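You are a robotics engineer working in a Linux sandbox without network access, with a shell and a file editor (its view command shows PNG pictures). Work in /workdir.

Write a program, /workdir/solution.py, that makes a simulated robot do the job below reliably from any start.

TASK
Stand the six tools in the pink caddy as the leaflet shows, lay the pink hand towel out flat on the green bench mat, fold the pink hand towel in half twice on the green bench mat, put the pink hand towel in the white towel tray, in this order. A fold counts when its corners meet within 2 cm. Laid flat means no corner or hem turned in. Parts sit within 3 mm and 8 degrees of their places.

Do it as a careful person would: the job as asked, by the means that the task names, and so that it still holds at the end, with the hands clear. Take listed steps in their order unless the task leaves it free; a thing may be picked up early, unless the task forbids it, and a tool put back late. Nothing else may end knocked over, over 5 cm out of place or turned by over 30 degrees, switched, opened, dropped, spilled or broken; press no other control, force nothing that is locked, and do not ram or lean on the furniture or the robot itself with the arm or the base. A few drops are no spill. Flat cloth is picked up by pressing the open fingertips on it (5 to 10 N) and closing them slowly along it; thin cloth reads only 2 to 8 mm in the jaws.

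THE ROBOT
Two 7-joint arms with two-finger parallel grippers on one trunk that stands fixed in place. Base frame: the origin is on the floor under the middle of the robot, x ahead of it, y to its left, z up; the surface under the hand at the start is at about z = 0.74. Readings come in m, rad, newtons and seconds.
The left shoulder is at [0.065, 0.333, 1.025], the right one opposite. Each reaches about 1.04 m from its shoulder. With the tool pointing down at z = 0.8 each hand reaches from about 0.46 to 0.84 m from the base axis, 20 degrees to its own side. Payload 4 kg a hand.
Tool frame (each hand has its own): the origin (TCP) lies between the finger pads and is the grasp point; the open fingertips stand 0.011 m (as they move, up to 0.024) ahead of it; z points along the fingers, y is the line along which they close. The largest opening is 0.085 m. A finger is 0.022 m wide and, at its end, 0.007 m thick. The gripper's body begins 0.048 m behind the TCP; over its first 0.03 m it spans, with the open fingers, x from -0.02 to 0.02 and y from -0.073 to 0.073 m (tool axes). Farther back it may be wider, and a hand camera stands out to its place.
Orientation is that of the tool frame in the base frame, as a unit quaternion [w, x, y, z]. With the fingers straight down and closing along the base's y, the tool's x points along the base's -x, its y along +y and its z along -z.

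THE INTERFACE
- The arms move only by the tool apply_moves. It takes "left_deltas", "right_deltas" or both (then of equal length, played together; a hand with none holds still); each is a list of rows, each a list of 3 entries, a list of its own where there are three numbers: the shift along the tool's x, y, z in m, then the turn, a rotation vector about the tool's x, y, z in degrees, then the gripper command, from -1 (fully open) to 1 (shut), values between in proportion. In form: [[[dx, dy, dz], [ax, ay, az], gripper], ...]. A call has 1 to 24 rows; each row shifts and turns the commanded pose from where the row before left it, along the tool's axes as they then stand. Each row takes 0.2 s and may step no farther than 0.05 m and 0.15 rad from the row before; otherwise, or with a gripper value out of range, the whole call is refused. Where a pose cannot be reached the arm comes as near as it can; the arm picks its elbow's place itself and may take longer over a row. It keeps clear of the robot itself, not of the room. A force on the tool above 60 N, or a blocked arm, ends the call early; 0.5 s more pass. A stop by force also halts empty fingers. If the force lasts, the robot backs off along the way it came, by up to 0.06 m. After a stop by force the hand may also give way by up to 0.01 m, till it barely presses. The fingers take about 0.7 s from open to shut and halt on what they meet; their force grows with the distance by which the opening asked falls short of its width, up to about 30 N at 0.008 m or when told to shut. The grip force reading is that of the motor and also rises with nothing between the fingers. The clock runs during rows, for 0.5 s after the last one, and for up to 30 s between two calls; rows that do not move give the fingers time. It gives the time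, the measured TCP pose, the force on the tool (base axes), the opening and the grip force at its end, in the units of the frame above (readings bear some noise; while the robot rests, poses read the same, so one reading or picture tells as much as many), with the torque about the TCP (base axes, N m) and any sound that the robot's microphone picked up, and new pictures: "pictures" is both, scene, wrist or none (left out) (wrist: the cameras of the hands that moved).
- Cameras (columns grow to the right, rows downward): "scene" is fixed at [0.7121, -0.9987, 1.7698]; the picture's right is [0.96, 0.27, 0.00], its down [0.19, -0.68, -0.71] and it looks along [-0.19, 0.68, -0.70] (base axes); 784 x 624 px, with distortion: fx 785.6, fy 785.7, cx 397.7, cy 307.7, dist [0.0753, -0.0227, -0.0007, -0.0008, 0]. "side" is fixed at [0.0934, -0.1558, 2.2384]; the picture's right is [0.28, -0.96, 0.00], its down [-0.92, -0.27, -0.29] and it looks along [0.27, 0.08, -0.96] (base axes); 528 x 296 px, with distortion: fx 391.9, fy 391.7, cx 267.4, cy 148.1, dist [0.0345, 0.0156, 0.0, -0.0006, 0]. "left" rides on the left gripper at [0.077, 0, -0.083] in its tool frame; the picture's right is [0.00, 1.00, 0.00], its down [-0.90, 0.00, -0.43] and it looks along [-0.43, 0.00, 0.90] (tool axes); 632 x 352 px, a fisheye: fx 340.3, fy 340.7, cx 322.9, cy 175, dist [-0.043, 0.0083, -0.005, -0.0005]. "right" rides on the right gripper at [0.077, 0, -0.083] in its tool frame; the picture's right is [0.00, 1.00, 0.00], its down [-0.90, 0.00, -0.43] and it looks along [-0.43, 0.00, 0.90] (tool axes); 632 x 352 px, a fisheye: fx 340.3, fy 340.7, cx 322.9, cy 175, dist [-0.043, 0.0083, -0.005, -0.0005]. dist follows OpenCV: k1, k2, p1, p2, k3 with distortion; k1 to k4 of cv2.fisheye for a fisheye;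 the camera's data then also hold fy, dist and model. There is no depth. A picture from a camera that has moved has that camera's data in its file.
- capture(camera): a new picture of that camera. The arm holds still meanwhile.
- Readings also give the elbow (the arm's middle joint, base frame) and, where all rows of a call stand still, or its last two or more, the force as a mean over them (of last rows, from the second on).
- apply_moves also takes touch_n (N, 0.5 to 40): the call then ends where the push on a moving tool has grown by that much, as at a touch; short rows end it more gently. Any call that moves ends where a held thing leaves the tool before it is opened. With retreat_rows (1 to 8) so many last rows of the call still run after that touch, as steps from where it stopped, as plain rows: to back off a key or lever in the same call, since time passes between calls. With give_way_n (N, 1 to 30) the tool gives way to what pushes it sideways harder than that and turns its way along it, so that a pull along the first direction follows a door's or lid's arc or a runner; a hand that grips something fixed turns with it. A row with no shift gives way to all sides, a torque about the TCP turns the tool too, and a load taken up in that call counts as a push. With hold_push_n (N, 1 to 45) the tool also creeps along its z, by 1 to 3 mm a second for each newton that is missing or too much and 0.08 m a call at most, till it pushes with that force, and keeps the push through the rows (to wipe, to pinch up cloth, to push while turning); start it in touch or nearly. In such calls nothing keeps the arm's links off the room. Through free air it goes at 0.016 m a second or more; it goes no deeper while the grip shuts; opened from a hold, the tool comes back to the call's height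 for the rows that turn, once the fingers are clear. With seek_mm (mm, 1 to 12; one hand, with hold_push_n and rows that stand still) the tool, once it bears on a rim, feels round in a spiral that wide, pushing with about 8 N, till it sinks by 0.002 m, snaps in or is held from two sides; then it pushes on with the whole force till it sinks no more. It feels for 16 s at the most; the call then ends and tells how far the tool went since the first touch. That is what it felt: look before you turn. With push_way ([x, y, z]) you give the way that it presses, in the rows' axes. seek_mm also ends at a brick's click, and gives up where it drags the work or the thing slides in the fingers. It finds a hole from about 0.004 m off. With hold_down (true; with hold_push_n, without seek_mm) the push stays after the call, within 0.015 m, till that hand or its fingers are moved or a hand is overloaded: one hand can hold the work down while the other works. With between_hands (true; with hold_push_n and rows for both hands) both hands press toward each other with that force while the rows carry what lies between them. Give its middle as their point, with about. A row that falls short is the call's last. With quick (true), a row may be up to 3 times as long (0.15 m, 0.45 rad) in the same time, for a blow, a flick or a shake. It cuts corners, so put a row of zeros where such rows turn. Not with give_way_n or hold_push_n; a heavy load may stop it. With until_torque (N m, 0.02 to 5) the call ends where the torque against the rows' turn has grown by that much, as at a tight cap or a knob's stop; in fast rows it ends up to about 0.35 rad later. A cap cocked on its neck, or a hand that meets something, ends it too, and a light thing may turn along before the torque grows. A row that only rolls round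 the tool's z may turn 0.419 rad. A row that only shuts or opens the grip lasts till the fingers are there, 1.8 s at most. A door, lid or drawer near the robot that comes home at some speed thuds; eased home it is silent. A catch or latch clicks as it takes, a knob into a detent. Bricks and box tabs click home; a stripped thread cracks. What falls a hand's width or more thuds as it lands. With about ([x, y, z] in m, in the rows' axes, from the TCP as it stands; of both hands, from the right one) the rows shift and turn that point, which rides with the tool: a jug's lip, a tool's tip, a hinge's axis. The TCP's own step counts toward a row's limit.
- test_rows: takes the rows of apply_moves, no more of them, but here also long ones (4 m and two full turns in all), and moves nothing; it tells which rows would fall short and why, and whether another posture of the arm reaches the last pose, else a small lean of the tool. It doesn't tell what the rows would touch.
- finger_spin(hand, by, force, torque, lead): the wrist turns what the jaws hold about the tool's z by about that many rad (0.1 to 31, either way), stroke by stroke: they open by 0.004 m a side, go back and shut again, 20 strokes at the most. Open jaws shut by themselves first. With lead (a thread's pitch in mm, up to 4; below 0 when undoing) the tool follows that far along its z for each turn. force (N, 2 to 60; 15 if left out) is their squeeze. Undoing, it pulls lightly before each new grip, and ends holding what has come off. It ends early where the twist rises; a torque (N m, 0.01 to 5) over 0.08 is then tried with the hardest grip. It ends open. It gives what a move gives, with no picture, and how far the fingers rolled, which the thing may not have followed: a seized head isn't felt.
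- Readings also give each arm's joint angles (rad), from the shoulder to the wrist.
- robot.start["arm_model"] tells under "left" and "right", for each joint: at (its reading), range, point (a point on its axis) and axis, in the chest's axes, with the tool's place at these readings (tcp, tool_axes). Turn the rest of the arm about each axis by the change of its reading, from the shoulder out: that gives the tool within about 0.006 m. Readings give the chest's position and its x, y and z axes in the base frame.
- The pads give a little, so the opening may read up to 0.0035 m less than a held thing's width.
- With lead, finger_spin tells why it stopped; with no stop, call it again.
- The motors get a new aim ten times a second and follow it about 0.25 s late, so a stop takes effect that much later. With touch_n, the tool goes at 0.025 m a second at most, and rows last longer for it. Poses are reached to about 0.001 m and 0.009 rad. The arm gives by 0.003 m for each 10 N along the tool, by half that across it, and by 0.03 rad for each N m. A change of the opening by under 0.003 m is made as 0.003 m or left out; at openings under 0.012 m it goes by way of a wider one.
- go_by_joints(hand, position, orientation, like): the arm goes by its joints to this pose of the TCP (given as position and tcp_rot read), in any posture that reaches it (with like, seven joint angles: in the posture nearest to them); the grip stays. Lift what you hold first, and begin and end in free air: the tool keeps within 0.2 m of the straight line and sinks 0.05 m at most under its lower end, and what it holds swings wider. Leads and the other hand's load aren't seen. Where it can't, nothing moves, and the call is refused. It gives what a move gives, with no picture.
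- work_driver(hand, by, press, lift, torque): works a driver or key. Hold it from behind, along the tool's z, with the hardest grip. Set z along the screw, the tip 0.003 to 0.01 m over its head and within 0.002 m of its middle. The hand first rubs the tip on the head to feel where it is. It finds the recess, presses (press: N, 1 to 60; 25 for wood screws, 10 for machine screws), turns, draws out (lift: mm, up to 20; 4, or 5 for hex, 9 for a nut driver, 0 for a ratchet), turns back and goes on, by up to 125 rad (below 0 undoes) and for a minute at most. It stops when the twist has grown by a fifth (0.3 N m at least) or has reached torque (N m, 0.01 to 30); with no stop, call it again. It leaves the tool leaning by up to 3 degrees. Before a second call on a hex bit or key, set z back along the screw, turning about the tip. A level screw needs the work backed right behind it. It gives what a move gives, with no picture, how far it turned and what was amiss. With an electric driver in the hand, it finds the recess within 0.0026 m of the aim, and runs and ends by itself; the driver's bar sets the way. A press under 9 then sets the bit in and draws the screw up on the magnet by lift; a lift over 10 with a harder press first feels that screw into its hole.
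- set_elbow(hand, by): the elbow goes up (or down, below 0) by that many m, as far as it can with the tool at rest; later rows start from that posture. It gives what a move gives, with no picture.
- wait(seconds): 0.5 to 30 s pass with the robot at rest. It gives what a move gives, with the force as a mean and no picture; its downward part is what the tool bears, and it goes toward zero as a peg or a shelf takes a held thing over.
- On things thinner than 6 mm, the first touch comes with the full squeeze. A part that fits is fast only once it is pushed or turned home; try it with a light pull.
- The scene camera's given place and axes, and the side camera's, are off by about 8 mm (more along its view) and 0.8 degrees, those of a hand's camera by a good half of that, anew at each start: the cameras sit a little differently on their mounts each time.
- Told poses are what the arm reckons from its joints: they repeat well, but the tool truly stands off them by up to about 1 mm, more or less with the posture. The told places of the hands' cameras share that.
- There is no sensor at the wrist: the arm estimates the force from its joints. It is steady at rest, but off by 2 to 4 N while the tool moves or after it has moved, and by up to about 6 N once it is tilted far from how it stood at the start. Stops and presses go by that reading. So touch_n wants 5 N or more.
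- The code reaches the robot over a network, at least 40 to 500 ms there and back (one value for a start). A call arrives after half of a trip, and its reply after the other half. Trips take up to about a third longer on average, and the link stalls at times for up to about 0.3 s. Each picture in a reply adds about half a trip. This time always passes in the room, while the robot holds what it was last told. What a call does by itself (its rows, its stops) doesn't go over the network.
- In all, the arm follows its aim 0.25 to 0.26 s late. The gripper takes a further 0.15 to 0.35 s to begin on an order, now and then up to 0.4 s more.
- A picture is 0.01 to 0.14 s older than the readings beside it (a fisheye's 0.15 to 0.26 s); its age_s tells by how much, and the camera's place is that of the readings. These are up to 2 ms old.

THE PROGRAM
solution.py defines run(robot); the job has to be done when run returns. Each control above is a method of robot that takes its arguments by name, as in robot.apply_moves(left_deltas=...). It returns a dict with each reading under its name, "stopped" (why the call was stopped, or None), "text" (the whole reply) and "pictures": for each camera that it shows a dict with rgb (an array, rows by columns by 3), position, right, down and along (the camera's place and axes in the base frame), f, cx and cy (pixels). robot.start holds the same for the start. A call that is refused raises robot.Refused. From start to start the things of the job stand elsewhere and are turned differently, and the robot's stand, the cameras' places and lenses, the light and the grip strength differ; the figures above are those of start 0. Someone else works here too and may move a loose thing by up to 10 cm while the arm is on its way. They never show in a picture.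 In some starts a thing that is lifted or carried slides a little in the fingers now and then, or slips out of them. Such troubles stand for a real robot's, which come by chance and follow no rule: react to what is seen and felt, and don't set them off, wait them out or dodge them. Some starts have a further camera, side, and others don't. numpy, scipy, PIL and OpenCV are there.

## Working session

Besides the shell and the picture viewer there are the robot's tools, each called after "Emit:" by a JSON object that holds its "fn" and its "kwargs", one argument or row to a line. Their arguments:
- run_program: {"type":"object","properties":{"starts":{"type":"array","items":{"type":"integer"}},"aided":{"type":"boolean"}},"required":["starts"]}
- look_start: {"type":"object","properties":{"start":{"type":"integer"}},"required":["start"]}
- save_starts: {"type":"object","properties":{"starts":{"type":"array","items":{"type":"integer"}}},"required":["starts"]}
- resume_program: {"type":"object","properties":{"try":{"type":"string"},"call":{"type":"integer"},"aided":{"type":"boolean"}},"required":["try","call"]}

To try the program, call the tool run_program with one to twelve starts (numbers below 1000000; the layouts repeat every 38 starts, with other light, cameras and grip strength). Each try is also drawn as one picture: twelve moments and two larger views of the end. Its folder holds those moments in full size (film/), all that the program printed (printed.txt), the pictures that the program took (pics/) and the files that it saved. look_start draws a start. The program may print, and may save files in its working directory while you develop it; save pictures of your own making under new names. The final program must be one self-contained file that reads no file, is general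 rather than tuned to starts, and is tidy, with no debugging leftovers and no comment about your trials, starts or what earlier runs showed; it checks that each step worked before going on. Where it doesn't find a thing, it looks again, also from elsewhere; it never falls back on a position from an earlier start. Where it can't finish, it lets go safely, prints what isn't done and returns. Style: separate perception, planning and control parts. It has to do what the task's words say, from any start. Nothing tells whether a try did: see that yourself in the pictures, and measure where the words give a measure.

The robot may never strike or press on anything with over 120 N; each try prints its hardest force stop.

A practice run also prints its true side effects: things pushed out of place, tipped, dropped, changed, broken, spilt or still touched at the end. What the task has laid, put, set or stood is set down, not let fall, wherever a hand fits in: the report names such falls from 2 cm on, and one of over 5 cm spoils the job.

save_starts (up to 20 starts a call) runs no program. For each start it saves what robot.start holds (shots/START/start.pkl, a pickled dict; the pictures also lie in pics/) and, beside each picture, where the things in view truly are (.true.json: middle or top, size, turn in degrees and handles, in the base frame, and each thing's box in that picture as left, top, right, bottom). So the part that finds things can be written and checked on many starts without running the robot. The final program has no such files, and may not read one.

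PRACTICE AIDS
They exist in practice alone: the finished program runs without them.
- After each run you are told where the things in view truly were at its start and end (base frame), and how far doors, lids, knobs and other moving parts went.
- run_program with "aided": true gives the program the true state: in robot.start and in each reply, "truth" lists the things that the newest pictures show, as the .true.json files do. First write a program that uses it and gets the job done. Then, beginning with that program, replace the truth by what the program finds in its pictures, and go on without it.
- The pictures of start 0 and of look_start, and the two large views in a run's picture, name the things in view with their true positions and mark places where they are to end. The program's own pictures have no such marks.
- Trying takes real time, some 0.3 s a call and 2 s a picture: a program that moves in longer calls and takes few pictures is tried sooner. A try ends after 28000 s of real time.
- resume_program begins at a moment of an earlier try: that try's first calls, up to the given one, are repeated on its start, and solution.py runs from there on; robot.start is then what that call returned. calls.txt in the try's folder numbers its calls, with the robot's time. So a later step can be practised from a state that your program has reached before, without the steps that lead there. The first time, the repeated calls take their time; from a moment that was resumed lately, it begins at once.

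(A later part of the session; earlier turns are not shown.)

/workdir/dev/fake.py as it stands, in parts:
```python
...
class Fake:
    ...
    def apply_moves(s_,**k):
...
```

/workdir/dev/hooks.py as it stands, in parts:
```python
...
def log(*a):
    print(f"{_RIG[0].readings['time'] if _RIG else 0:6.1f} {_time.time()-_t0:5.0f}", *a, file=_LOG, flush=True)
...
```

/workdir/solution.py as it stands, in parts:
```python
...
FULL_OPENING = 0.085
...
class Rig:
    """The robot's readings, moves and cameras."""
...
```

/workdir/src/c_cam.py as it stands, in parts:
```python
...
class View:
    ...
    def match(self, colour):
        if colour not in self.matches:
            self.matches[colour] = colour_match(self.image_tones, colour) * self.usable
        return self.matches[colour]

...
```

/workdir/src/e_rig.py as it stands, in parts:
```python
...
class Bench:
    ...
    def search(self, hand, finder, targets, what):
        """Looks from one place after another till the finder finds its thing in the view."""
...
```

```bash
cd /workdir; for r in runs/070_start*; do echo $r; grep -v "track " $r/log.txt | awk '/plan glass nail file \(/{f=1} f&&/apply/{print; n++} n>=7{exit}' | cut -c1-30,60-170 | sed -n 4,7p; done; cat src/e_rig.py
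```

```text
runs/070_start194
 200.1   324   #80 apply 7  | -0.1 -0.2  0. ] [ 0.2  0.1 -0.1] F=[-1.1, 0.3, 1.4] w=0.004 gf=36.7  
 201.3   327   #81 apply 3  | [-0.1  0.   0.2] [-0.2 -0.  -0. ] F=[0.2, -1.2, -2.3] w=0.004 gf=37.1  
 203.1   331   #82 apply 6  | -0.6 -0.1 -0.3] [ 0.  -0.  -0.1] F=[-1.2, -0.5, -1.1] w=0.004 gf=37.3  
 209.2   344   #85 apply 6  | -0.2  0.4 -0.1] [-0.1 -0.2 -0.2] F=[-0.5, -1.4, -0.2] w=0.004 gf=36.9  
runs/070_start202
 225.7   345   #76 apply 7  | [ 0.3 -0.4  0.3] [ 0.1 -0.1  0.1] F=[-1.5, -0.3, 1.4] w=0.0041 gf=4.1  
 227.1   348   #77 apply 3  | 0.  0.4 0.2] [-0.1  0.1  0. ] F=[-0.5, -1.5, -1.6] w=0.0041 gf=4.5  
 229.1   352   #78 apply 6  | [0.4 0.1 0.5] [0. 0. 0.] F=[-0.7, -2.6, -1.5] w=0.0041 gf=4.0  
 234.1   364   #81 apply 6  | -0.1 -0.2  0.1] [0.2 0.1 0.2] F=[0.4, -2.5, 1.7] w=0.0041 gf=4.2  
runs/070_start203
 234.4   377   #80 apply 7  | [-0.2  0.2 -0.1] [0.  0.2 0.1] F=[1.6, 0.6, -1.3] w=0.0041 gf=37.8  
 235.9   380   #81 apply 3  | -0.1  0.2  0.1] [0. 0. 0.] F=[1.9, -0.1, -1.2] w=0.0041 gf=37.9  
 238.0   384   #82 apply 6  | [0.3 0.5 0.8] [0. 0. 0.] F=[1.2, 0.0, -1.3] w=0.0041 gf=37.9  
 244.4   397   #85 apply 6  | -0.1  0.3 -0.4] [-0.2 -0.1  0.2] F=[1.5, 0.0, -0.9] w=0.0041 gf=37.5  
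runs/070_start209
 174.9   304   #77 apply 7  | 0.1 0.3 0. ] [ 0.1  0.2 -0.2] F=[0.1, -1.9, -0.9] w=0.004 gf=30.1  
 176.1   307   #78 apply 3  | -0.1  0.3 -0.1] [-0.1 -0.1 -0. ] F=[-0.7, -1.0, -2.0] w=0.004 gf=29.8  
 177.9   312   #79 apply 6  | [-0.4 -0.3 -0.1] [0.1 0.1 0. ] F=[0.4, -0.5, -0.7] w=0.004 gf=29.6  
 181.9   322   #82 apply 6  |  0.2 -0.1  0.3] [0.  0.2 0.2] F=[0.1, -1.0, -0.3] w=0.004 gf=29.5  
runs/070_start210
 200.4   348   #78 apply 7  | [0.4 0.4 0.1] [-0.1  0.1 -0.1] F=[-1.5, -1.4, -2.0] w=0.0041 gf=4.7  
 201.8   352   #79 apply 3  | [-0.6  0.2  0.3] [-0.2  0.  -0. ] F=[0.3, -0.6, -2.0] w=0.0041 gf=3.8  
 203.7   356   #80 apply 6  | [-0.4  0.1 -0.1] [0. 0. 0.] F=[-0.2, -0.5, -0.3] w=0.0041 gf=4.5  
 208.3   368   #83 apply 6  | -0.1  0.1 -0.2] [ 0.2 -0.2 -0.2] F=[-0.9, -0.1, -1.2] w=0.0041 gf=4.7  
runs/070_start211
 202.0   353   #78 apply 7  | 0.3 0.2 0. ] [ 0.  -0.2  0.2] F=[-0.1, 0.2, 1.2] w=0.004 gf=21.1  
 203.6   357   #79 apply 3  | [-0.5  0.  -0.3] [0. 0. 0.] F=[-0.9, -0.4, -1.3] w=0.004 gf=20.8  
 205.7   362   #80 apply 6  | [ 0.1 -0.6 -0.1] [0. 0. 0.] F=[-2.0, -1.2, -1.4] w=0.004 gf=21.3  
 211.2   376   #83 apply 6  | [ 0.5  0.3 -0.6] [-0.  -0.2  0. ] F=[-1.4, -1.2, 0.7] w=0.004 gf=20.9  
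runs/070_start212
 167.4   274   #76 apply 7  | 0.1 0.4 0.1] [-0.2  0.   0. ] F=[0.5, 1.2, -0.2] w=0.0039 gf=34.1  
 168.6   277   #77 apply 3  | [ 0.  -0.3 -0.5] [0. 0. 0.] F=[1.8, 0.8, 0.4] w=0.0039 gf=33.8  
 170.4   281   #78 apply 6  | 0.2 -0.7  0.1] [0. 0. 0.] F=[-0.4, 1.3, -0.5] w=0.0039 gf=33.8  
 175.2   291   #81 apply 6  | [ 0.3 -0.5  0.2] [-0.1 -0.2  0.1] F=[0.5, -0.1, -0.3] w=0.0039 gf=33.8  
runs/070_start213
 298.1   462   #98 apply 7  |  0.1  0.1 -0.3] [-0.  -0.2  0. ] F=[-2.4, -0.4, 2.1] w=0.0041 gf=2.2  
 299.4   466   #99 apply 3  | [-0.7 -0.2 -0.3] [-0.1  0.1  0. ] F=[-0.7, 0.9, -1.1] w=0.0041 gf=1.6  
 302.0   470   #100 apply 6  |=[-0.6 -0.1 -0.3] [-0.1  0.1  0. ] F=[-1.2, 0.7, 0.9] w=0.0 gf=16.6  
 306.8   476   #102 apply 1  |=[-0.2  0.3  0.4] [ 0.1 -0.1  0. ] F=[-1.0, -0.4, 2.4] w=0.0853 gf=0.1  
runs/070_start214
 155.0   283   #76 apply 7  | [-0.   0.  -0.2] [ 0.1 -0.1  0.2] F=[1.4, 1.5, 0.5] w=0.0039 gf=27.5  
 156.3   286   #77 apply 3  | [-0.2 -0.5 -0.2] [-0.1  0.1  0. ] F=[0.6, 0.2, 0.1] w=0.0039 gf=27.8  
 158.2   290   #78 apply 6  | [-0.1 -0.3  0.2] [0. 0. 0.] F=[0.7, 0.6, -0.3] w=0.0039 gf=28.2  
 162.4   300   #81 apply 6  | [-0.1 -0.1  0.1] [-0.1 -0.2 -0.2] F=[1.5, -0.4, 1.9] w=0.0039 gf=27.6  
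runs/070_start215
 181.3   301   #78 apply 7  | [-0.  -0.2 -0.3] [-0.1 -0.1 -0.1] F=[-0.2, 3.5, 2.0] w=0.0039 gf=19.1  
 182.6   304   #79 apply 3  | [ 0.  -0.2  0.4] [-0.  -0.  -0.1] F=[-0.6, 1.9, 0.0] w=0.0039 gf=19.2  
 184.5   308   #80 apply 6  | [-0.8  0.5  0.6] [0. 0. 0.] F=[-0.4, 1.6, 1.9] w=0.0039 gf=19.6  
 190.3   321   #83 apply 6  | [ 0.1  0.2 -1. ] [ 0.4  0.1 -0.1] F=[0.0, 0.5, -0.9] w=0.0039 gf=19.0  
runs/070_start216
 190.3   338   #80 apply 7  | [0.2 0.2 0.3] [-0.   0.2  0.1] F=[1.5, 0.4, 0.1] w=0.004 gf=32.3  
 191.7   341   #81 apply 3  | [0.  0.3 0.2] [0. 0. 0.] F=[0.4, -0.6, 0.1] w=0.004 gf=31.9  
 193.8   346   #82 apply 6  | [-0.1  0.2 -0. ] [-0.1  0.1 -0. ] F=[0.7, -1.9, -0.1] w=0.004 gf=32.3  
 200.2   362   #85 apply 6  | [ 0.5 -0.2 -0.1] [-0.3 -0.3  0.2] F=[2.2, -0.5, 0.3] w=0.004 gf=32.4  
runs/070_start217
 188.6   335   #78 apply 7  |  0.2 -0.1  0. ] [ 0.1 -0.1 -0.1] F=[-1.6, -1.2, 0.4] w=0.0039 gf=33.1  
 189.9   338   #79 apply 3  | [ 0.3  0.1 -0.1] [0. 0. 0.] F=[-1.6, -1.1, -1.8] w=0.0039 gf=32.7  
 191.8   344   #80 apply 6  | [0.  0.1 0.3] [-0.1 -0.1  0.2] F=[-0.3, -2.0, -0.3] w=0.0039 gf=33.0  
 197.5   357   #83 apply 6  | [ 0.4  0.  -0.3] [-0.1  0.2 -0.2] F=[-1.0, -0.5, 0.7] w=0.0039 gf=33.1  


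# ======================================================================================
# Control
# ======================================================================================


class Rig:
    """The robot's readings, moves and cameras."""

    def __init__(self, robot):
        self.robot, self.readings = robot, robot.start
        self.arms = {hand: ArmModel(robot.start, hand) for hand in HANDS}
        self.opening = {hand: self.width(hand) if self.width(hand) > 0.03 else 0.0 for hand in HANDS}
        self.aims = {hand: self.pose(hand) for hand in HANDS}
        self.mount_errors, self.greys = {}, {}

    def pose(self, hand):
        w, x, y, z = self.readings[f"{hand}_tcp_rot"]
        return Pose(self.readings[f"{hand}_position"], Rotation.from_quat([x, y, z, w]).as_matrix())

    def joints(self, hand):
        return np.array(self.readings[f"{hand}_joint angles"])

    def width(self, hand):
        return self.readings[f"{hand}_gripper_width"]

    def grips(self, hand):
        return self.readings[f"{hand}_finger_force"] > 4 and self.width(hand) > 0.0004

    def has_slipped(self):
        """Whether the last call ended because something slid from the fingers."""
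        return "left the" in (self.readings["stopped"] or "")

    def view(self, camera, picture):
        view = View(picture, self.mount_errors.get(camera), self.greys.get(camera))
        self.greys.setdefault(camera, view.grey)
        if camera in HANDS:
            fingers = gripper(self.width(camera)).solids[:6]
            view.blank_out(fingers, self.pose(camera), 3 if camera in self.mount_errors else 16)
        return view

    def look(self, camera):
        return self.view(camera, self.robot.capture(camera=camera)["pictures"][camera])

    def call(self, control, **arguments):
        """Runs one of the robot's controls. True if it ran to its end."""
        try:
            self.readings = getattr(self.robot, control)(**arguments)
        except self.robot.Refused as refusal:
            raise Setback(f"a move was refused: {refusal}")
        for hand, aim in self.aims.items():
            if self.readings["stopped"] or aim.distance(self.pose(hand)) > 0.004:
                self.aims[hand] = self.pose(hand)
        return not self.readings["stopped"]

    def glide(self, paths, opening=None, step=0.035, rows=1, rest=0, **guards):
        """Moves the hands straight from pose to pose, the fingers going evenly to the opening.

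        Each stretch takes at least so many rows; rest rows follow. True if nothing stopped it.
        """
        trail = {hand: [self.aims[hand]] for hand in paths}
        for goals in zip(*paths.values()):
            starts = [trail[hand][-1] for hand in paths]
            count = max([rows] + [steps_between(a, b, step, 0.14) for a, b in zip(starts, goals)])
            for hand, a, b in zip(paths, starts, goals):
                trail[hand] += [a.toward(b, (k + 1) / count) for k in range(count)]
        widths = {}
        for hand, poses in trail.items():
            last = self.opening[hand] if opening is None else opening
            widths[hand] = np.r_[np.linspace(self.opening[hand], last, len(poses)), [last] * rest]
            poses += poses[-1:] * rest
        return all(self.play({hand: (trail[hand][k:k + 25], widths[hand][k + 1:k + 25]) for hand in paths}, **guards)
                   for k in range(0, len(poses) - 1, 24))

    def play(self, moves, **guards):
        """One call of apply_moves: for each hand its poses, and the openings from the second pose on."""
        rows = {}
        for hand, (poses, widths) in moves.items():
            grips = np.clip(1 - 2 * widths / FULL_OPENING, -1, 1).tolist()
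            rows[f"{hand}_deltas"] = [[a.to_local(b.p).tolist(), np.degrees(a.turn_to(b)).tolist(), grip]
                                      for a, b, grip in zip(poses, poses[1:], grips)]
            self.aims[hand], self.opening[hand] = poses[-1], widths[-1]
        return self.call("apply_moves", **rows, **guards)

    def set_fingers(self, hands, opening, rows=1, rest=1, **guards):
        return self.glide({hand: [self.aims[hand]] for hand in hands}, opening, rows=rows, rest=rest, **guards)

    def swing(self, hand, pose, posture):
        x, y, z, w = Rotation.from_matrix(pose.R).as_quat().tolist()
        self.aims[hand] = pose
        return self.call("go_by_joints", hand=hand, position=pose.p.tolist(), orientation=[w, x, y, z],
                         like=posture.tolist())


def other(hand):
    return HANDS[1 - HANDS.index(hand)]


class Bench:
    """What is known of the things on the bench, and moves that keep clear of them."""

    def __init__(self, rig):
        self.rig, self.things, self.held = rig, {}, {hand: {} for hand in HANDS}

    def around(self, hand, *ignored):
        things = {shape: pose for shape, pose in self.things.items() if shape not in ignored}
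        return Surroundings(self.rig.arms[hand], things, self.rig.arms[other(hand)], self.rig.joints(other(hand)))

    def load(self, hand):
        return {gripper(max(self.rig.opening[hand], self.rig.width(hand))): ORIGIN, **self.held[hand]}

    def travel(self, hand, goal):
        """Takes the hand to a pose by way of the free air above the things."""
        rig = self.rig
        routes = plan_journey(self.around(hand), rig.pose(hand), rig.joints(hand), goal, self.load(hand))
        if routes is None:
            raise NoWay(f"the {hand} hand has no clear way")
        for route in routes:
            if route.straight:
                arrived = rig.glide({hand: route.up + [route.over] + route.down})
            else:
                arrived = ((not route.up or rig.glide({hand: route.up})) and rig.swing(hand, route.over, route.posture)
                           and (not route.down or rig.glide({hand: route.down})))
            if not arrived:
                break
        if np.linalg.norm(rig.pose(hand).p - goal.p) > 0.01:
            raise Setback(f"the {hand} hand was stopped on its way")

    def rise(self, hand):
        way = self.around(hand).ascent(self.rig.pose(hand), self.load(hand))
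        if way:
            self.rig.glide({hand: way})

    def look_at(self, hand, target, yaw, height, pitch=0.0):
        """A view of the target, or None where the hand cannot get to such a place."""
        pose = plan_look(self.around(hand), target, yaw, height, pitch)
        if pose is None:
            return None
        if not self.held[hand] and self.rig.opening[hand] < FULL_OPENING:
            self.rise(hand)
            self.rig.set_fingers([hand], FULL_OPENING, rest=0)
        try:
            self.travel(hand, pose)
        except NoWay:
            return None
        return self.rig.look(hand)

    def look_round(self, hand, target, yaws, height):
        views = [self.look_at(hand, target, yaw, height) for yaw in yaws]
        return [view for view in views if view is not None]

    def park(self, hand):
        """Takes the hand up and to its own side."""
        side = 1 if hand == "left" else -1
        for x, y in itertools.product((-0.08, 0.0, 0.08), (0.33, 0.25)):
            pose = Pose(self.things[MAT].p + [x, side * y, 0.3], hand_axes(180, 10))
            pose = self.rig.arms[hand].within_reach(pose)
            if np.linalg.norm(self.rig.pose(hand).p - pose.p) < 0.005:
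                return
            if self.rig.arms[hand].posture(pose) is not None:
                return self.travel(hand, pose)

    def search(self, hand, finder, targets, what):
        """Looks from one place after another till the finder finds its thing in the view."""
        for target, yaw in targets:
            view = self.look_at(hand, target, yaw, 0.42, 12)
            found = None if view is None else finder(view)
            if found is not None:
                return found
        raise Setback(f"the {what} was not found")

    def find_mat(self):
        """Finds the mat, which also places the furniture, and the towel that lies on it."""
        rig = self.rig
        views = [rig.view(camera, picture) for camera, picture in rig.robot.start["pictures"].items()]
        mat = find_mat(views)
        for hand in HANDS if mat is None else ():
            rig.glide({hand: [rig.pose(hand).raised(0.06) @ Pose(np.zeros(3), rot("y", 15))]})
            views += [rig.look(hand), rig.look("scene")]
            mat = find_mat(views)
        if mat is None:
            raise Setback("the mat was not found")
        self.things[MAT] = mat
        outline = towel_outline(views, mat, BENCH_Z + 0.015)
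        if outline is not None:
            self.things.update([heap_of(outline)])
```

```bash
cd /workdir; sed -n 97,102p runs/070_start213/calls.txt | cut -c1-600; grep -n "def width\|def opening" -A12 src/d_plan.py | head -80
```

```text
97 286.1 s apply_moves
98 298.1 s apply_moves
99 299.4 s apply_moves
100 302.0 s apply_moves
101 304.7 s go_by_joints
102 306.8 s apply_moves
155:    def width(self, tool):
156-        return np.ptp(self.span(tool, PAD_LENGTH))
157-
158:    def opening(self, tool):
159-        """The opening with which the fingers come and go."""
160-        return np.ptp(self.span(tool, tool.height)) + PLAY
161-
162-    def on(self, tool, pose):
163-        """The hand's pose for this grip on the tool."""
164-        R, span, width = hand_axes(self.turn, self.pitch), self.span(tool, PAD_LENGTH), self.width(tool)
165-        tips = np.array([[x, y, fingertip_reach(width)] for x in (-0.011, 0.011) for y in (-width / 2, width / 2)])
166-        hand = pose @ Pose(R[:, 1] * (span.max() + span.min()) / 2 + UP * (self.height - (tips @ R[2]).min()), R)
167-        return hand.raised(max(0.0, BENCH_Z + 0.001 - hand.to_world(tips)[:, 2].min()))
168-
169-
170-def approach_merit(around, pose, opening, plumb, watched, carried=None):
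```

```bash
cd /workdir; for r in runs/06[4-9]_start* runs/070_start*; do grep -v "track " $r/log.txt | awk -v r=$r '/plan glass nail file \(/{f=1} f&&/#/{ if ($0 ~ /apply 7 / && $0 ~ /w=0.00[34]/) {match($0,/w=[0-9.]+ gf=[0-9.]+/); printf "%s dt=%.1f %s prev %s\n", r, $1-t, substr($0,RSTART,RLENGTH), pw; exit}; t=$1; match($0,/w=[0-9.]+/); pw=substr($0,RSTART,RLENGTH)}'; done
```

```text
runs/068_start118 dt=2.4 w=0.004 gf=39.5 prev w=0.0184
runs/068_start119 dt=2.9 w=0.0041 gf=31.3 prev w=0.018
runs/068_start121 dt=7.0 w=0.004 gf=6.8 prev w=0.0176
runs/068_start126 dt=3.0 w=0.0039 gf=26.9 prev w=0.0175
runs/068_start127 dt=2.8 w=0.0041 gf=40.8 prev w=0.0183
runs/068_start129 dt=7.7 w=0.0042 gf=4.6 prev w=0.0179
runs/068_start137 dt=2.5 w=0.004 gf=20.0 prev w=0.0184
runs/068_start138 dt=2.9 w=0.0041 gf=19.6 prev w=0.018
runs/068_start140 dt=7.1 w=0.0041 gf=6.6 prev w=0.018
runs/068_start141 dt=2.5 w=0.0038 gf=31.1 prev w=0.0178
runs/069_start152 dt=2.8 w=0.004 gf=26.6 prev w=0.0184
runs/069_start153 dt=2.3 w=0.004 gf=26.1 prev w=0.0183
runs/069_start154 dt=2.9 w=0.0041 gf=22.7 prev w=0.0177
runs/069_start158 dt=2.3 w=0.004 gf=34.7 prev w=0.018
runs/069_start160 dt=2.6 w=0.004 gf=39.4 prev w=0.0185
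runs/069_start161 dt=2.3 w=0.004 gf=24.7 prev w=0.0177
runs/069_start162 dt=2.5 w=0.004 gf=32.0 prev w=0.0181
runs/069_start163 dt=2.4 w=0.0038 gf=17.3 prev w=0.0175
runs/069_start166 dt=2.7 w=0.0042 gf=34.2 prev w=0.0175
runs/069_start168 dt=2.7 w=0.004 gf=19.1 prev w=0.0176
runs/069_start169 dt=2.6 w=0.0039 gf=38.5 prev w=0.0183
runs/069_start170 dt=2.6 w=0.004 gf=35.0 prev w=0.0184
runs/070_start194 dt=2.6 w=0.004 gf=36.7 prev w=0.0185
runs/070_start202 dt=7.3 w=0.0041 gf=4.1 prev w=0.018
runs/070_start203 dt=2.8 w=0.0041 gf=37.8 prev w=0.018
runs/070_start209 dt=2.6 w=0.004 gf=30.1 prev w=0.0182
runs/070_start210 dt=7.5 w=0.0041 gf=4.7 prev w=0.018
runs/070_start211 dt=2.7 w=0.004 gf=21.1 prev w=0.0175
runs/070_start212 dt=2.7 w=0.0039 gf=34.1 prev w=0.018
runs/070_start213 dt=12.0 w=0.0041 gf=2.2 prev w=0.0181
runs/070_start214 dt=2.8 w=0.0039 gf=27.5 prev w=0.0179
runs/070_start215 dt=2.3 w=0.0039 gf=19.1 prev w=0.0179
runs/070_start216 dt=2.5 w=0.004 gf=32.3 prev w=0.0184
runs/070_start217 dt=2.4 w=0.0039 gf=33.1 prev w=0.0179
```

```bash
cd /workdir; cat > dev/gf.py <<'E'
import re,glob,sys,collections
rows=collections.defaultdict(list)
for f in sorted(sum([glob.glob(f'runs/{p}/log.txt') for p in sys.argv[1:]],[])):
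    tool=None;t0=0;prev=None
    L=[l for l in open(f)]
    for i,l in enumerate(L):
        m=re.search(r' plan ([a-z ]+?) \(Grip',l) or re.search(r' relay ([a-z ]+?) \(Grip',l)
        if m: tool=m.group(1)
        m=re.match(r'\s*([\d.]+)\s+\d+\s+#(\d+) (\w+) ?(\d*) ?(\{.*?\})?',l)
        if not m: continue
        t=float(m.group(1))
        ws=re.findall(r'w=([\d.]+) gf=([\d.]+)',l)
        if m.group(3)=='apply' and ws:
            if m.group(4)=='7' and not m.group(5) and prev and 'touch_n' in prev and float(ws[0][1])>1:
                rows[tool].append((float(ws[0][1]),round(t-t0,1),float(ws[0][0]),f[5:-8]))
            if m.group(4)=='5' and m.group(5) and 'hold_push_n\': 8' in m.group(5) and float(ws[0][0])<0.015:
                for w in ws: rows['towel'].append((float(w[1]),round(t-t0,1),float(w[0]),f[5:-8]+'#'+m.group(2)))
            prev=m.group(5)
        t0=t
for k,v in rows.items():
    v.sort(); print(k,len(v),'median',v[len(v)//2][:3]); print('   ',v[:8]); print('   slow',sorted(v,key=lambda x:-x[1])[:5])
E
timeout 100 python dev/gf.py '068_*' '069_*' '070_*'
```

```text
almond oil bottle 40 median (34.5, 2.8, 0.0161)
    [(16.5, 2.8, 0.0159, '069_start154'), (17.3, 2.5, 0.016, '070_start211'), (17.7, 2.6, 0.016, '069_start168'), (17.9, 2.5, 0.0161, '070_start215'), (17.9, 2.6, 0.016, '068_start137'), (18.0, 2.5, 0.016, '068_start138'), (18.0, 3.0, 0.0156, '069_start161'), (19.4, 2.8, 0.016, '070_start213')]
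   slow [(41.2, 3.5, 0.016, '068_start117'), (20.2, 3.4, 0.0252, '070_start213'), (34.4, 3.3, 0.0253, '069_start162'), (39.8, 3.3, 0.016, '068_start129'), (23.9, 3.2, 0.016, '068_start126')]
shine block 35 median (20.5, 2.8, 0.0192)
    [(13.1, 3.8, 0.0199, '069_start163'), (13.3, 3.1, 0.0199, '068_start136'), (14.0, 2.5, 0.02, '070_start215'), (14.1, 3.4, 0.02, '070_start213'), (14.8, 3.3, 0.02, '069_start168'), (15.3, 2.7, 0.02, '070_start211'), (15.7, 2.8, 0.0196, '069_start152'), (15.8, 3.2, 0.0196, '068_start137')]
   slow [(13.1, 3.8, 0.0199, '069_start163'), (24.0, 3.7, 0.0188, '068_start127'), (21.6, 3.6, 0.0192, '070_start212'), (26.5, 3.5, 0.0187, '070_start203'), (14.1, 3.4, 0.02, '070_start213')]
dusting brush 40 median (35.2, 2.7, 0.0269)
    [(19.4, 3.0, 0.0276, '070_start213'), (19.5, 2.9, 0.0276, '069_start163'), (20.4, 2.1, 0.0271, '068_start136'), (20.4, 3.6, 0.0271, '068_start136'), (22.1, 3.1, 0.0276, '069_start168'), (22.6, 2.7, 0.0272, '068_start138'), (23.0, 2.3, 0.0271, '070_start215'), (23.6, 2.9, 0.0276, '068_start137')]
   slow [(20.4, 3.6, 0.0271, '068_start136'), (34.6, 3.5, 0.0268, '069_start162'), (41.2, 3.5, 0.0272, '070_start203'), (26.3, 3.2, 0.0273, '069_start154'), (22.1, 3.1, 0.0276, '069_start168')]
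glass nail file 34 median (27.5, 2.8, 0.0039)
    [(2.2, 12.0, 0.0041, '070_start213'), (4.1, 7.3, 0.0041, '070_start202'), (4.6, 7.7, 0.0042, '068_start129'), (4.7, 7.5, 0.0041, '070_start210'), (6.6, 7.1, 0.0041, '068_start140'), (6.8, 7.0, 0.004, '068_start121'), (17.3, 2.4, 0.0038, '069_start163'), (19.1, 2.3, 0.0039, '070_start215')]
   slow [(2.2, 12.0, 0.0041, '070_start213'), (4.6, 7.7, 0.0042, '068_start129'), (4.7, 7.5, 0.0041, '070_start210'), (4.1, 7.3, 0.0041, '070_start202'), (6.6, 7.1, 0.0041, '068_start140')]
balm stick 33 median (32.3, 3.3, 0.0163)
    [(16.0, 2.4, 0.0164, '069_start168'), (17.4, 2.6, 0.0163, '070_start215'), (17.8, 3.0, 0.0164, '068_start137'), (18.5, 2.4, 0.0164, '069_start163'), (18.6, 2.8, 0.0165, '070_start211'), (20.7, 3.5, 0.0163, '068_start138'), (22.9, 2.5, 0.0165, '070_start214'), (24.9, 2.6, 0.0165, '070_start209')]
   slow [(20.7, 3.5, 0.0163, '068_start138'), (29.3, 3.5, 0.0164, '069_start153'), (38.1, 3.5, 0.0165, '070_start212'), (31.1, 3.4, 0.0163, '070_start203'), (32.3, 3.3, 0.0163, '069_start162')]
corrector pen 33 median (34.7, 2.8, 0.016)
    [(16.6, 2.9, 0.0159, '069_start154'), (16.8, 2.3, 0.0161, '070_start215'), (18.3, 2.7, 0.016, '070_start211'), (18.4, 3.2, 0.016, '069_start168'), (20.5, 2.2, 0.016, '069_start161'), (20.5, 2.6, 0.0161, '069_start163'), (23.0, 3.0, 0.0159, '070_start212'), (23.2, 2.5, 0.016, '068_start138')]
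   slow [(18.4, 3.2, 0.016, '069_start168'), (38.7, 3.1, 0.016, '069_start170'), (23.0, 3.0, 0.0159, '070_start212'), (24.5, 3.0, 0.0158, '070_start209'), (31.1, 3.0, 0.0159, '069_start152')]
towel 354 median (27.0, 12.2, 0.0068)
    [(0.5, 3.2, 0.0093, '069_start154#167'), (0.8, 3.5, 0.0104, '069_start152#146'), (0.9, 3.5, 0.0096, '069_start152#146'), (1.9, 3.2, 0.0099, '069_start154#167'), (2.9, 7.6, 0.0038, '069_start163#243'), (4.1, 7.9, 0.0088, '069_start152#296'), (4.8, 7.6, 0.0071, '068_start127#353'), (4.8, 8.4, 0.0073, '069_start163#424')]
   slow [(6.1, 12.5, 0.0088, '068_start127#287'), (27.0, 12.2, 0.0068, '068_start118#481'), (28.9, 9.6, 0.0043, '068_start127#222'), (44.9, 9.6, 0.0036, '068_start127#222'), (12.7, 9.2, 0.0083, '068_start138#221')]
```

```bash
cd /workdir; cat >> dev/gf.py <<'E'
v=rows['towel']
print(len([x for x in v if x[1]>5.5]),'slow of',len(v))
for x in sorted(v,key=lambda x:x[3]):
    if x[1]>5.5 or x[0]<10: print(x)
E
timeout 100 python dev/gf.py '068_*' '069_*' '070_*' | tail -n +22; grep -n "OPENING =" src/*.py; cat dev/hooks.py | head -80
```

```text
112 slow of 354
(13.4, 7.4, 0.0076, '068_start118#204')
(44.0, 7.4, 0.0032, '068_start118#204')
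(11.2, 7.4, 0.0064, '068_start118#279')
(23.7, 8.0, 0.0076, '068_start118#434')
(32.4, 8.0, 0.0052, '068_start118#434')
(12.4, 7.6, 0.0072, '068_start118#458')
(17.7, 7.6, 0.0064, '068_start118#458')
(27.0, 12.2, 0.0068, '068_start118#481')
(18.8, 7.7, 0.0075, '068_start119#168')
(35.2, 7.7, 0.0041, '068_start119#168')
(8.3, 7.5, 0.0075, '068_start119#213')
(10.3, 7.5, 0.0082, '068_start119#213')
(12.7, 7.2, 0.0082, '068_start126#209')
(16.7, 7.2, 0.0062, '068_start126#209')
(9.0, 8.2, 0.0066, '068_start126#283')
(15.9, 7.4, 0.0074, '068_start126#376')
(20.0, 7.4, 0.0062, '068_start126#376')
(28.9, 9.6, 0.0043, '068_start127#222')
(44.9, 9.6, 0.0036, '068_start127#222')
(28.4, 7.8, 0.0036, '068_start127#265')
(44.6, 7.8, 0.0041, '068_start127#265')
(6.1, 12.5, 0.0088, '068_start127#287')
(24.2, 7.8, 0.0064, '068_start127#311')
(41.7, 7.8, 0.0084, '068_start127#311')
(4.8, 7.6, 0.0071, '068_start127#353')
(42.8, 7.6, 0.0076, '068_start127#353')
(10.7, 8.3, 0.0024, '068_start127#398')
(30.1, 8.3, 0.0043, '068_start127#398')
(18.5, 8.5, 0.0027, '068_start129#218')
(39.6, 8.5, 0.0034, '068_start129#218')
(11.7, 7.6, 0.0068, '068_start138#154')
(21.1, 7.6, 0.0092, '068_start138#154')
(12.7, 9.2, 0.0083, '068_start138#221')
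(22.8, 9.2, 0.0027, '068_start138#221')
(18.5, 6.8, 0.0067, '068_start140#248')
(38.7, 6.8, 0.0031, '068_start140#248')
(12.8, 8.3, 0.0035, '068_start141#217')
(15.1, 8.3, 0.0073, '068_start141#217')
(0.8, 3.5, 0.0104, '069_start152#146')
(0.9, 3.5, 0.0096, '069_start152#146')
(11.1, 7.9, 0.0064, '069_start152#253')
(30.5, 7.9, 0.0092, '069_start152#253')
(4.1, 7.9, 0.0088, '069_start152#296')
(31.1, 7.9, 0.0044, '069_start152#296')
(9.7, 7.5, 0.008, '069_start152#321')
(10.0, 7.5, 0.008, '069_start152#321')
(15.5, 7.7, 0.0077, '069_start153#148')
(29.6, 7.7, 0.0053, '069_start153#148')
(20.5, 8.5, 0.0047, '069_start153#170')
(29.6, 8.5, 0.0043, '069_start153#170')
(0.5, 3.2, 0.0093, '069_start154#167')
(1.9, 3.2, 0.0099, '069_start154#167')
(9.1, 8.0, 0.0035, '069_start154#228')
(11.3, 8.0, 0.0072, '069_start154#228')
(11.2, 7.4, 0.0073, '069_start158#202')
(12.4, 7.4, 0.0065, '069_start158#202')
(23.5, 8.1, 0.0067, '069_start158#225')
(14.1, 7.0, 0.0064, '069_start160#194')
(16.7, 7.0, 0.0064, '069_start160#194')
(28.6, 8.6, 0.0044, '069_start161#173')
(29.3, 8.6, 0.0047, '069_start161#173')
(9.3, 6.8, 0.0072, '069_start161#198')
(14.4, 6.8, 0.0072, '069_start161#198')
(6.9, 8.1, 0.0077, '069_start163#200')
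(14.9, 8.1, 0.0063, '069_start163#200')
(2.9, 7.6, 0.0038, '069_start163#243')
(4.8, 8.4, 0.0073, '069_start163#424')
(8.1, 8.4, 0.0035, '069_start163#424')
(12.8, 7.2, 0.0061, '069_start166#197')
(18.7, 7.2, 0.0072, '069_start166#197')
(10.3, 7.5, 0.006, '069_start168#171')
(22.9, 7.5, 0.0044, '069_start168#171')
(10.9, 7.5, 0.006, '069_start168#196')
(16.4, 7.5, 0.004, '069_start168#196')
(10.1, 7.6, 0.008, '069_start168#311')
(13.9, 7.6, 0.0084, '069_start168#311')
(15.1, 7.5, 0.006, '069_start169#169')
(42.7, 7.5, 0.0015, '069_start169#169')
(17.0, 8.3, 0.0064, '069_start170#171')
(27.5, 8.3, 0.0048, '069_start170#171')
(12.0, 7.5, 0.0061, '069_start170#218')
(39.0, 7.5, 0.0029, '069_start170#218')
(12.5, 7.6, 0.0064, '070_start194#194')
(19.2, 7.6, 0.0029, '070_start194#194')
(18.6, 7.7, 0.0068, '070_start194#309')
(21.8, 7.7, 0.0073, '070_start194#309')
(6.5, 7.9, 0.0068, '070_start194#380')
(25.0, 7.9, 0.0048, '070_start194#380')
(14.2, 8.2, 0.0073, '070_start194#405')
(14.5, 8.2, 0.0077, '070_start194#405')
(15.1, 7.6, 0.0072, '070_start202#194')
(40.3, 7.6, 0.0029, '070_start202#194')
(33.6, 8.2, 0.0, '070_start203#235')
(14.2, 7.0, 0.0073, '070_start209#168')
(33.6, 7.0, 0.0023, '070_start209#168')
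(38.5, 5.9, 0.0041, '070_start210#196')
(38.8, 5.9, 0.0036, '070_start210#196')
(12.3, 8.1, 0.0075, '070_start211#145')
(14.5, 8.1, 0.0073, '070_start211#145')
(8.7, 7.1, 0.0073, '070_start211#190')
(19.9, 7.1, 0.0, '070_start211#190')
(11.8, 8.1, 0.0072, '070_start212#169')
(13.1, 8.1, 0.0075, '070_start212#169')
(9.1, 7.1, 0.0053, '070_start214#188')
(17.2, 7.1, 0.0059, '070_start214#188')
(17.5, 7.6, 0.0087, '070_start214#211')
(13.4, 8.2, 0.0064, '070_start214#303')
(17.1, 8.2, 0.0064, '070_start214#303')
(8.4, 7.7, 0.0064, '070_start215#147')
(22.1, 7.7, 0.0044, '070_start215#147')
(10.5, 6.9, 0.0071, '070_start215#171')
(11.5, 6.9, 0.0076, '070_start215#171')
(10.0, 7.0, 0.008, '070_start216#198')
(11.9, 7.0, 0.008, '070_start216#198')
(8.8, 6.8, 0.0035, '070_start217#193')
(10.5, 6.8, 0.0074, '070_start217#193')
src/b_model.py:8:FULL_OPENING = 0.085


# ---- development logging
import time as _time
_LOG = open("log.txt", "a"); _T = {}; _t0 = _time.time(); _RIG = []
np.set_printoptions(precision=4, suppress=True, linewidth=200)
def log(*a):
    print(f"{_RIG[0].readings['time'] if _RIG else 0:6.1f} {_time.time()-_t0:5.0f}", *a, file=_LOG, flush=True)
def _note(r):
    for x in r.get("truth") or []: _T[x["name"]] = x
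_NAMES = {"caddy": "manicure caddy", "parts board": "left manicure caddy parts board"}
def _tr(shape):
    x = _T.get(_NAMES.get(shape.name, shape.name))
    return "" if not x or "centre" not in x else f"TRUE {x['centre']} yaw {x.get('yaw')} tilt {x.get('tilt')} z {x.get('foot_top_z')}"
def _ps(P): return "None" if P is None else f"{P.p} yaw {P.yaw:.1f} z {P.R[:,2].round(3)}"
def _wrap(owner, name, after=None, before=None):
    f = owner[name] if isinstance(owner, dict) else getattr(owner, name)
    def g(*a, **k):
        if before: before(*a, **k)
        r = f(*a, **k)
        if after: after(r, *a, **k)
        return r
    if isinstance(owner, dict): owner[name] = g
    else: setattr(owner, name, g)
_N = [0]
def _called(r, rig, control, **k):
    L = rig.readings; _note(L); _N[0] += 1
    hands = [h for h in HANDS if h + "_deltas" in k or k.get("hand") == h]
    n = max([len(v) for kk, v in k.items() if kk.endswith("_deltas")] or [0])
    g = {kk: v for kk, v in k.items() if kk in ("touch_n", "hold_push_n", "seek_mm", "quick")}
    extra = [l[:200] for l in L["text"].split("\n") if l and not l.startswith(("left_", "right_", "time", "chest", "left joints", "right joints", "stops so", "hardest"))]
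    log(f"  #{_N[0]} {control[:5]} {n or ''} {g or ''}", *[f"| {h[0]} {L[h+'_position']} e={((rig.pose(h).p-rig.aims[h].p)*1e3).round(1)} {np.degrees(rig.aims[h].turn_to(rig.pose(h))).round(1)} F={L[h+'_contact_force']} w={L[h+'_gripper_width']} gf={L[h+'_finger_force']}" for h in hands], (L["stopped"] or "")[:60], [x for x in extra if not x.startswith("stopped in row")] or "")
_wrap(Rig, "call", _called)
def _init(r, rig, robot):
    _RIG[:] = [rig]; _note(robot.start); cap = robot.capture
    def capture(**k):
        x = cap(**k); _note(x); _N[0] += 1; log(f"  #{_N[0]} capture", k["camera"]); return x
    try: robot.capture = capture
    except Exception as e: log("no capture hook", e)
_wrap(Rig, "__init__", _init)
G = globals()
_QUIET = [0]
def _loud(name, after):
    def before(*a, **k): _QUIET[0] += 1
    def aft(r, *a, **k): _QUIET[0] -= 1; after(r, *a, **k)
    _wrap(G, name, aft, before)
_loud("find_holder", lambda r, sh, *a: log("find", sh.name, _ps(r), _tr(sh)))
_loud("find_tool", lambda r, sh, *a: log("find", sh.name, _ps(r), _tr(sh)))
_wrap(G, "find_mat", lambda r, *a: log("mat", _ps(r)))
_wrap(G, "find_tray", lambda r, *a: log("tray", _ps(r), _T.get("towel tray")))
_wrap(G, "track", lambda r, sh, *a, **k: _QUIET[0] or log("track", sh.name, r[1].met, "/", r[1].expected, (r[1].values * 1000).round(1), _ps(r[0]), _tr(sh)))
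_wrap(G, "calibrate", lambda r, *a, **k: log("calibrate", (r[2].values * 1000).round(1), r[2].met, "/", r[2].expected))
def _held(r, tool, held, hand, view, others, tipped):
    x = _T.get(tool.name) or {}
    def e(P): return None if P is None or not x else ((np.array(x["centre"]) - (hand @ P).to_world(UP * tool.height / 2)) * 1e3).round(1)
    log("INHAND", tool.name, "true-nominal", e(held), "true-fit", e(r), "fit tip", r and np.degrees(held.turn_to(r)).round(0), "tilt", x.get("tilt"), "yaw", x and round(wrap(x["yaw"] - (hand @ held).yaw, tool.symmetry), 1))
    _dump("held", tool=tool.name, held=(held.p, held.R), hand=(hand.p, hand.R), view=view.src)
_wrap(G, "find_held", _held)
_wrap(G, "seen_at", lambda r, sh, *a: r is not None and r < 0.7 and log("seen_at", sh.name, "%.2f" % r))
_wrap(G, "plan_seating", lambda r, a, tool, *_: log("plan", tool.name, r))
_wrap(G, "plan_relay", lambda r, a, tool, pose: log("relay", tool.name, r and (r[0], _ps(r[1]))))
_wrap(G, "plan_route", lambda r, *a: (r is None or r.gap < 0.012) and log("route gap", r and r.gap))
def _sb(self, *a): Exception.__init__(self, *a); log("SETBACK", *a)
Setback.__init__ = _sb

import pickle as _pk
def _viewed(r, rig, camera, picture): r.src = (dict(picture), rig.mount_errors.get(camera), rig.greys.get(camera), rig.width(camera) if camera in HANDS else None, (rig.pose(camera).p, rig.pose(camera).R) if camera in HANDS else None)
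_wrap(Rig, "view", _viewed)
def _dump(kind, **k):
    with open(f"d{_N[0]:03d}_{kind}.pkl", "wb") as f: _pk.dump(dict(k, truth=dict(_T)), f)

def _towel(tag=""):
    x = _T.get("pink hand towel") or {}
    c = np.array(x.get("own_corners", np.zeros((4, 3))))
    d = lambda i, j: int(round(np.linalg.norm(c[i] - c[j]) * 1e3))
    log("TOWEL", tag, (c * 1000).round().astype(int).tolist(), "sides", [d(i, (i + 1) % 4) for i in range(4)], "diag", [d(0, 2), d(1, 3)], "open", x.get("lies_open"), "top", x.get("top_z"))
def _looked(r, job, *a, **k):
    s = r; r = s.outline; _towel("look")
    log("SHEET", (s.corners * 1000).round().astype(int).tolist(), "sides", (s.sides * 1000).round(), "dent %.1f" % (s.dent * 1e3), "blunt", (s.bluntness * 1000).round(), "area %.3f" % (area_of(r) / TOWEL_LENGTH / TOWEL_WIDTH))
    _dump("towel", view=job.view.src, outline=r, things={sh.name: (P.p, P.R) for sh, P in job.things.items()}, place=job.place, ways=list(job.ways))
```

```bash
cd /workdir; cat dev/build.sh; cat src/f_run.py; cat > dev/x_close.py <<'E'

def run(robot):
    rig = Rig(robot); h = "left"
    def rows(ws):
        return [[[0,0,0],[0,0,0], float(np.clip(1 - 2*w/FULL_OPENING, -1, 1))] for w in ws]
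    for name, ws in (("ramp5", [.0144,.0108,.0072,.0036,0,0,0]), ("one", [0,0,0]), ("two", [.013,0,0,0]), ("ramp5", [.0144,.0108,.0072,.0036,0,0,0])):
        for k in range(8):
            robot.apply_moves(left_deltas=rows([.018,.018,.018]))
            t = robot.apply_moves(left_deltas=rows([.018]))["time"]
            r = robot.apply_moves(left_deltas=rows(ws))
            print(name, "dt %.1f" % (r["time"] - t), r["left_gripper_width"], r["left_finger_force"], r["stopped"], flush=True)
            if r["left_finger_force"] < 10:
                print(r["text"][-300:])
                t = r["time"]
                r = robot.apply_moves(left_deltas=rows([0,0,0]))
                print("   again", "dt %.1f" % (r["time"] - t), r["left_gripper_width"], r["left_finger_force"], flush=True)
E
dev/build.sh x_close; tail -5 solution.py
```

```text
#!/bin/bash
# build.sh [extra dev files...]
cd /workdir; for f in $(cat dev/parts.txt); do cat src/$f.py; done > solution.py
for f in "$@"; do cat dev/$f.py >> solution.py; done
python3 -m py_compile solution.py && wc -l solution.py


def run(robot):
    bench = Bench(Rig(robot))
    jobs = [CaddyJob(bench), TowelJob(bench)]
    try:
        bench.find_mat()
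        for job in jobs:
            job.run()
    except Setback as setback:
        print(f"Stopped, as {setback}. Not done: {'; '.join(step for job in jobs for step in job.undone())}.")
        for job in jobs:
            with contextlib.suppress(Setback):
                job.put_back()
    for hand in HANDS if MAT in bench.things else ():
        with contextlib.suppress(Setback):
            bench.park(hand)
2755 solution.py
            if r["left_finger_force"] < 10:
                print(r["text"][-300:])
                t = r["time"]
                r = robot.apply_moves(left_deltas=rows([0,0,0]))
                print("   again", "dt %.1f" % (r["time"] - t), r["left_gripper_width"], r["left_finger_force"], flush=True)
```

Emit:
{"fn": "resume_program", "kwargs": {
  "try": "070_start213",
  "call": 97,
  "aided": true
}}

```text
start 213: the program ran to its end; ended at 521 s after 103 calls; force stops 0; side effects: towel file is still touched; picture: runs/071_start213/film.png
truly, at the start (base frame, m): manicure caddy middle [0.523, 0.567, 0.76], turned 123.0 degrees; almond oil bottle middle [0.257, 0.461, 0.753], turned 90.0 degrees; shine block middle [0.413, 0.329, 0.785], turned -108.0 degrees; glass nail file middle [0.358, 0.398, 0.806], turned -90.0 degrees; dusting brush middle [0.35, 0.597, 0.789], turned 115.0 degrees; corrector pen middle [0.359, 0.48, 0.8], turned -90.0 degrees; balm stick middle [0.358, 0.52, 0.781], turned -90.0 degrees; pink hand towel middle [0.402, 0.11, 0.759], its own corners [[0.399, 0.151, 0.743], [0.329, 0.045, 0.743], [0.527, -0.002, 0.743], [0.43, 0.203, 0.751]], 37% lying open; green bench mat top [0.488, 0.13, 0.74], turned -90.0 degrees; towel tray top [0.479, -0.223, 0.744], turned -76.0 degrees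; left manicure caddy parts board middle [0.358, 0.46, 0.752], turned -90.0 degrees; white towel tray middle [0.479, -0.223, 0.755], turned -76.0 degrees
truly, at the end (base frame, m): manicure caddy middle [0.523, 0.567, 0.76], turned 123.0 degrees; almond oil bottle middle [0.575, 0.487, 0.792], turned -141.0 degrees; shine block middle [0.553, 0.521, 0.797], turned -147.0 degrees; glass nail file middle [0.358, 0.398, 0.806], turned -90.0 degrees; dusting brush middle [0.514, 0.581, 0.802], turned 123.0 degrees; corrector pen middle [0.359, 0.48, 0.8], turned -90.0 degrees; balm stick middle [0.358, 0.52, 0.781], turned -90.0 degrees; pink hand towel middle [0.402, 0.11, 0.759], its own corners [[0.399, 0.151, 0.743], [0.329, 0.045, 0.743], [0.527, -0.002, 0.743], [0.43, 0.203, 0.751]], 37% lying open; green bench mat top [0.488, 0.13, 0.74], turned -90.0 degrees; towel tray top [0.479, -0.223, 0.744], turned -76.0 degrees; left manicure caddy parts board middle [0.358, 0.46, 0.752], turned -90.0 degrees; white towel tray middle [0.479, -0.223, 0.755], turned -76.0 degrees
0, 0.0], [0.0, 0.0, 1.0]]
   again dt 1.4 0.0041 2.0
ramp5 dt 2.8 0.0041 17.0 None
ramp5 dt 12.0 0.0041 1.1 None
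3
right_finger_force: 0.0
right_joint angles: [0.532, 0.052, 0.105, 1.843, 0.08, 1.089, -0.459]
right_elbow: [0.0821, -0.3231, 1.4451]
left joints allow a turn about the tool's z of: [5.76, -3.142]
chest position: [-0.0001, 0.0, 1.0248]
chest axes: [[1.0, 0.0, 0.0], [0.0, 1.0, 0.0], [0.0, 0.0, 1.0]]
   again dt 1.4 0.0041 1.3
ramp5 dt 2.4 0.0041 17.4 None
ramp5 dt 12.0 0.0041 1.6 None
3
right_finger_force: 0.0
right_joint angles: [0.532, 0.052, 0.105, 1.843, 0.08, 1.089, -0.459]
right_elbow: [0.0821, -0.3231, 1.4451]
left joints allow a turn about the tool's z of: [5.76, -3.142]
chest position: [-0.0001, 0.0, 1.0248]
chest axes: [[1.0, 0.0, 0.0], [0.0, 1.0, 0.0], [0.0, 0.0, 1.0]]
   again dt 1.4 0.0041 1.9
one dt 1.8 0.0041 17.5 None
one dt 2.0 0.0041 17.5 None
one dt 1.8 0.0041 17.4 None
one dt 1.8 0.0041 17.3 None
one dt 2.0 0.0041 17.1 None
one dt 1.8 0.0041 17.3 None
one dt 1.8 0.0041 17.3 None
one dt 1.8 0.0041 16.9 None
two dt 2.0 0.0041 17.4 None
two dt 2.0 0.0041 17.9 None
two dt 2.0 0.0041 17.0 None
two dt 2.2 0.0041 17.1 None
two dt 2.2 0.0041 17.6 None
two dt 2.0 0.0041 17.9 None
two dt 2.2 0.0041 17.4 None
two dt 2.1 0.0041 16.8 None
ramp5 dt 2.9 0.0041 17.4 None
ramp5 dt 7.8 0.0041 1.5 None
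3
right_finger_force: 0.0
right_joint angles: [0.532, 0.052, 0.105, 1.843, 0.08, 1.089, -0.459]
right_elbow: [0.0821, -0.3231, 1.4451]
left joints allow a turn about the tool's z of: [5.76, -3.142]
chest position: [-0.0001, 0.0, 1.0248]
chest axes: [[1.0, 0.0, 0.0], [0.0, 1.0, 0.0], [0.0, 0.0, 1.0]]
   again dt 1.4 0.0041 1.5
ramp5 dt 2.8 0.0041 17.3 None
ramp5 dt 2.9 0.0041 16.9 None
ramp5 dt 3.0 0.0041 17.4 None
ramp5 dt 11.9 0.0041 1.7 None
3
right_finger_force: 0.0
right_joint angles: [0.532, 0.052, 0.105, 1.843, 0.08, 1.089, -0.459]
right_elbow: [0.0821, -0.3231, 1.4451]
left joints allow a turn about the tool's z of: [5.76, -3.142]
chest position: [-0.0001, 0.0, 1.0248]
chest axes: [[1.0, 0.0, 0.0], [0.0, 1.0, 0.0], [0.0, 0.0, 1.0]]
   again dt 1.4 0.0041 1.8
ramp5 dt 2.4 0.0041 16.8 None
ramp5 dt 12.1 0.0041 1.9 None
3
right_finger_force: 0.1
right_joint angles: [0.532, 0.052, 0.105, 1.843, 0.08, 1.089, -0.459]
right_elbow: [0.0821, -0.3231, 1.4451]
left joints allow a turn about the tool's z of: [5.76, -3.142]
chest position: [-0.0001, 0.0, 1.0248]
chest axes: [[1.0, 0.0, 0.0], [0.0, 1.0, 0.0], [0.0, 0.0, 1.0]]
   again dt 1.4 0.0041 1.6
```

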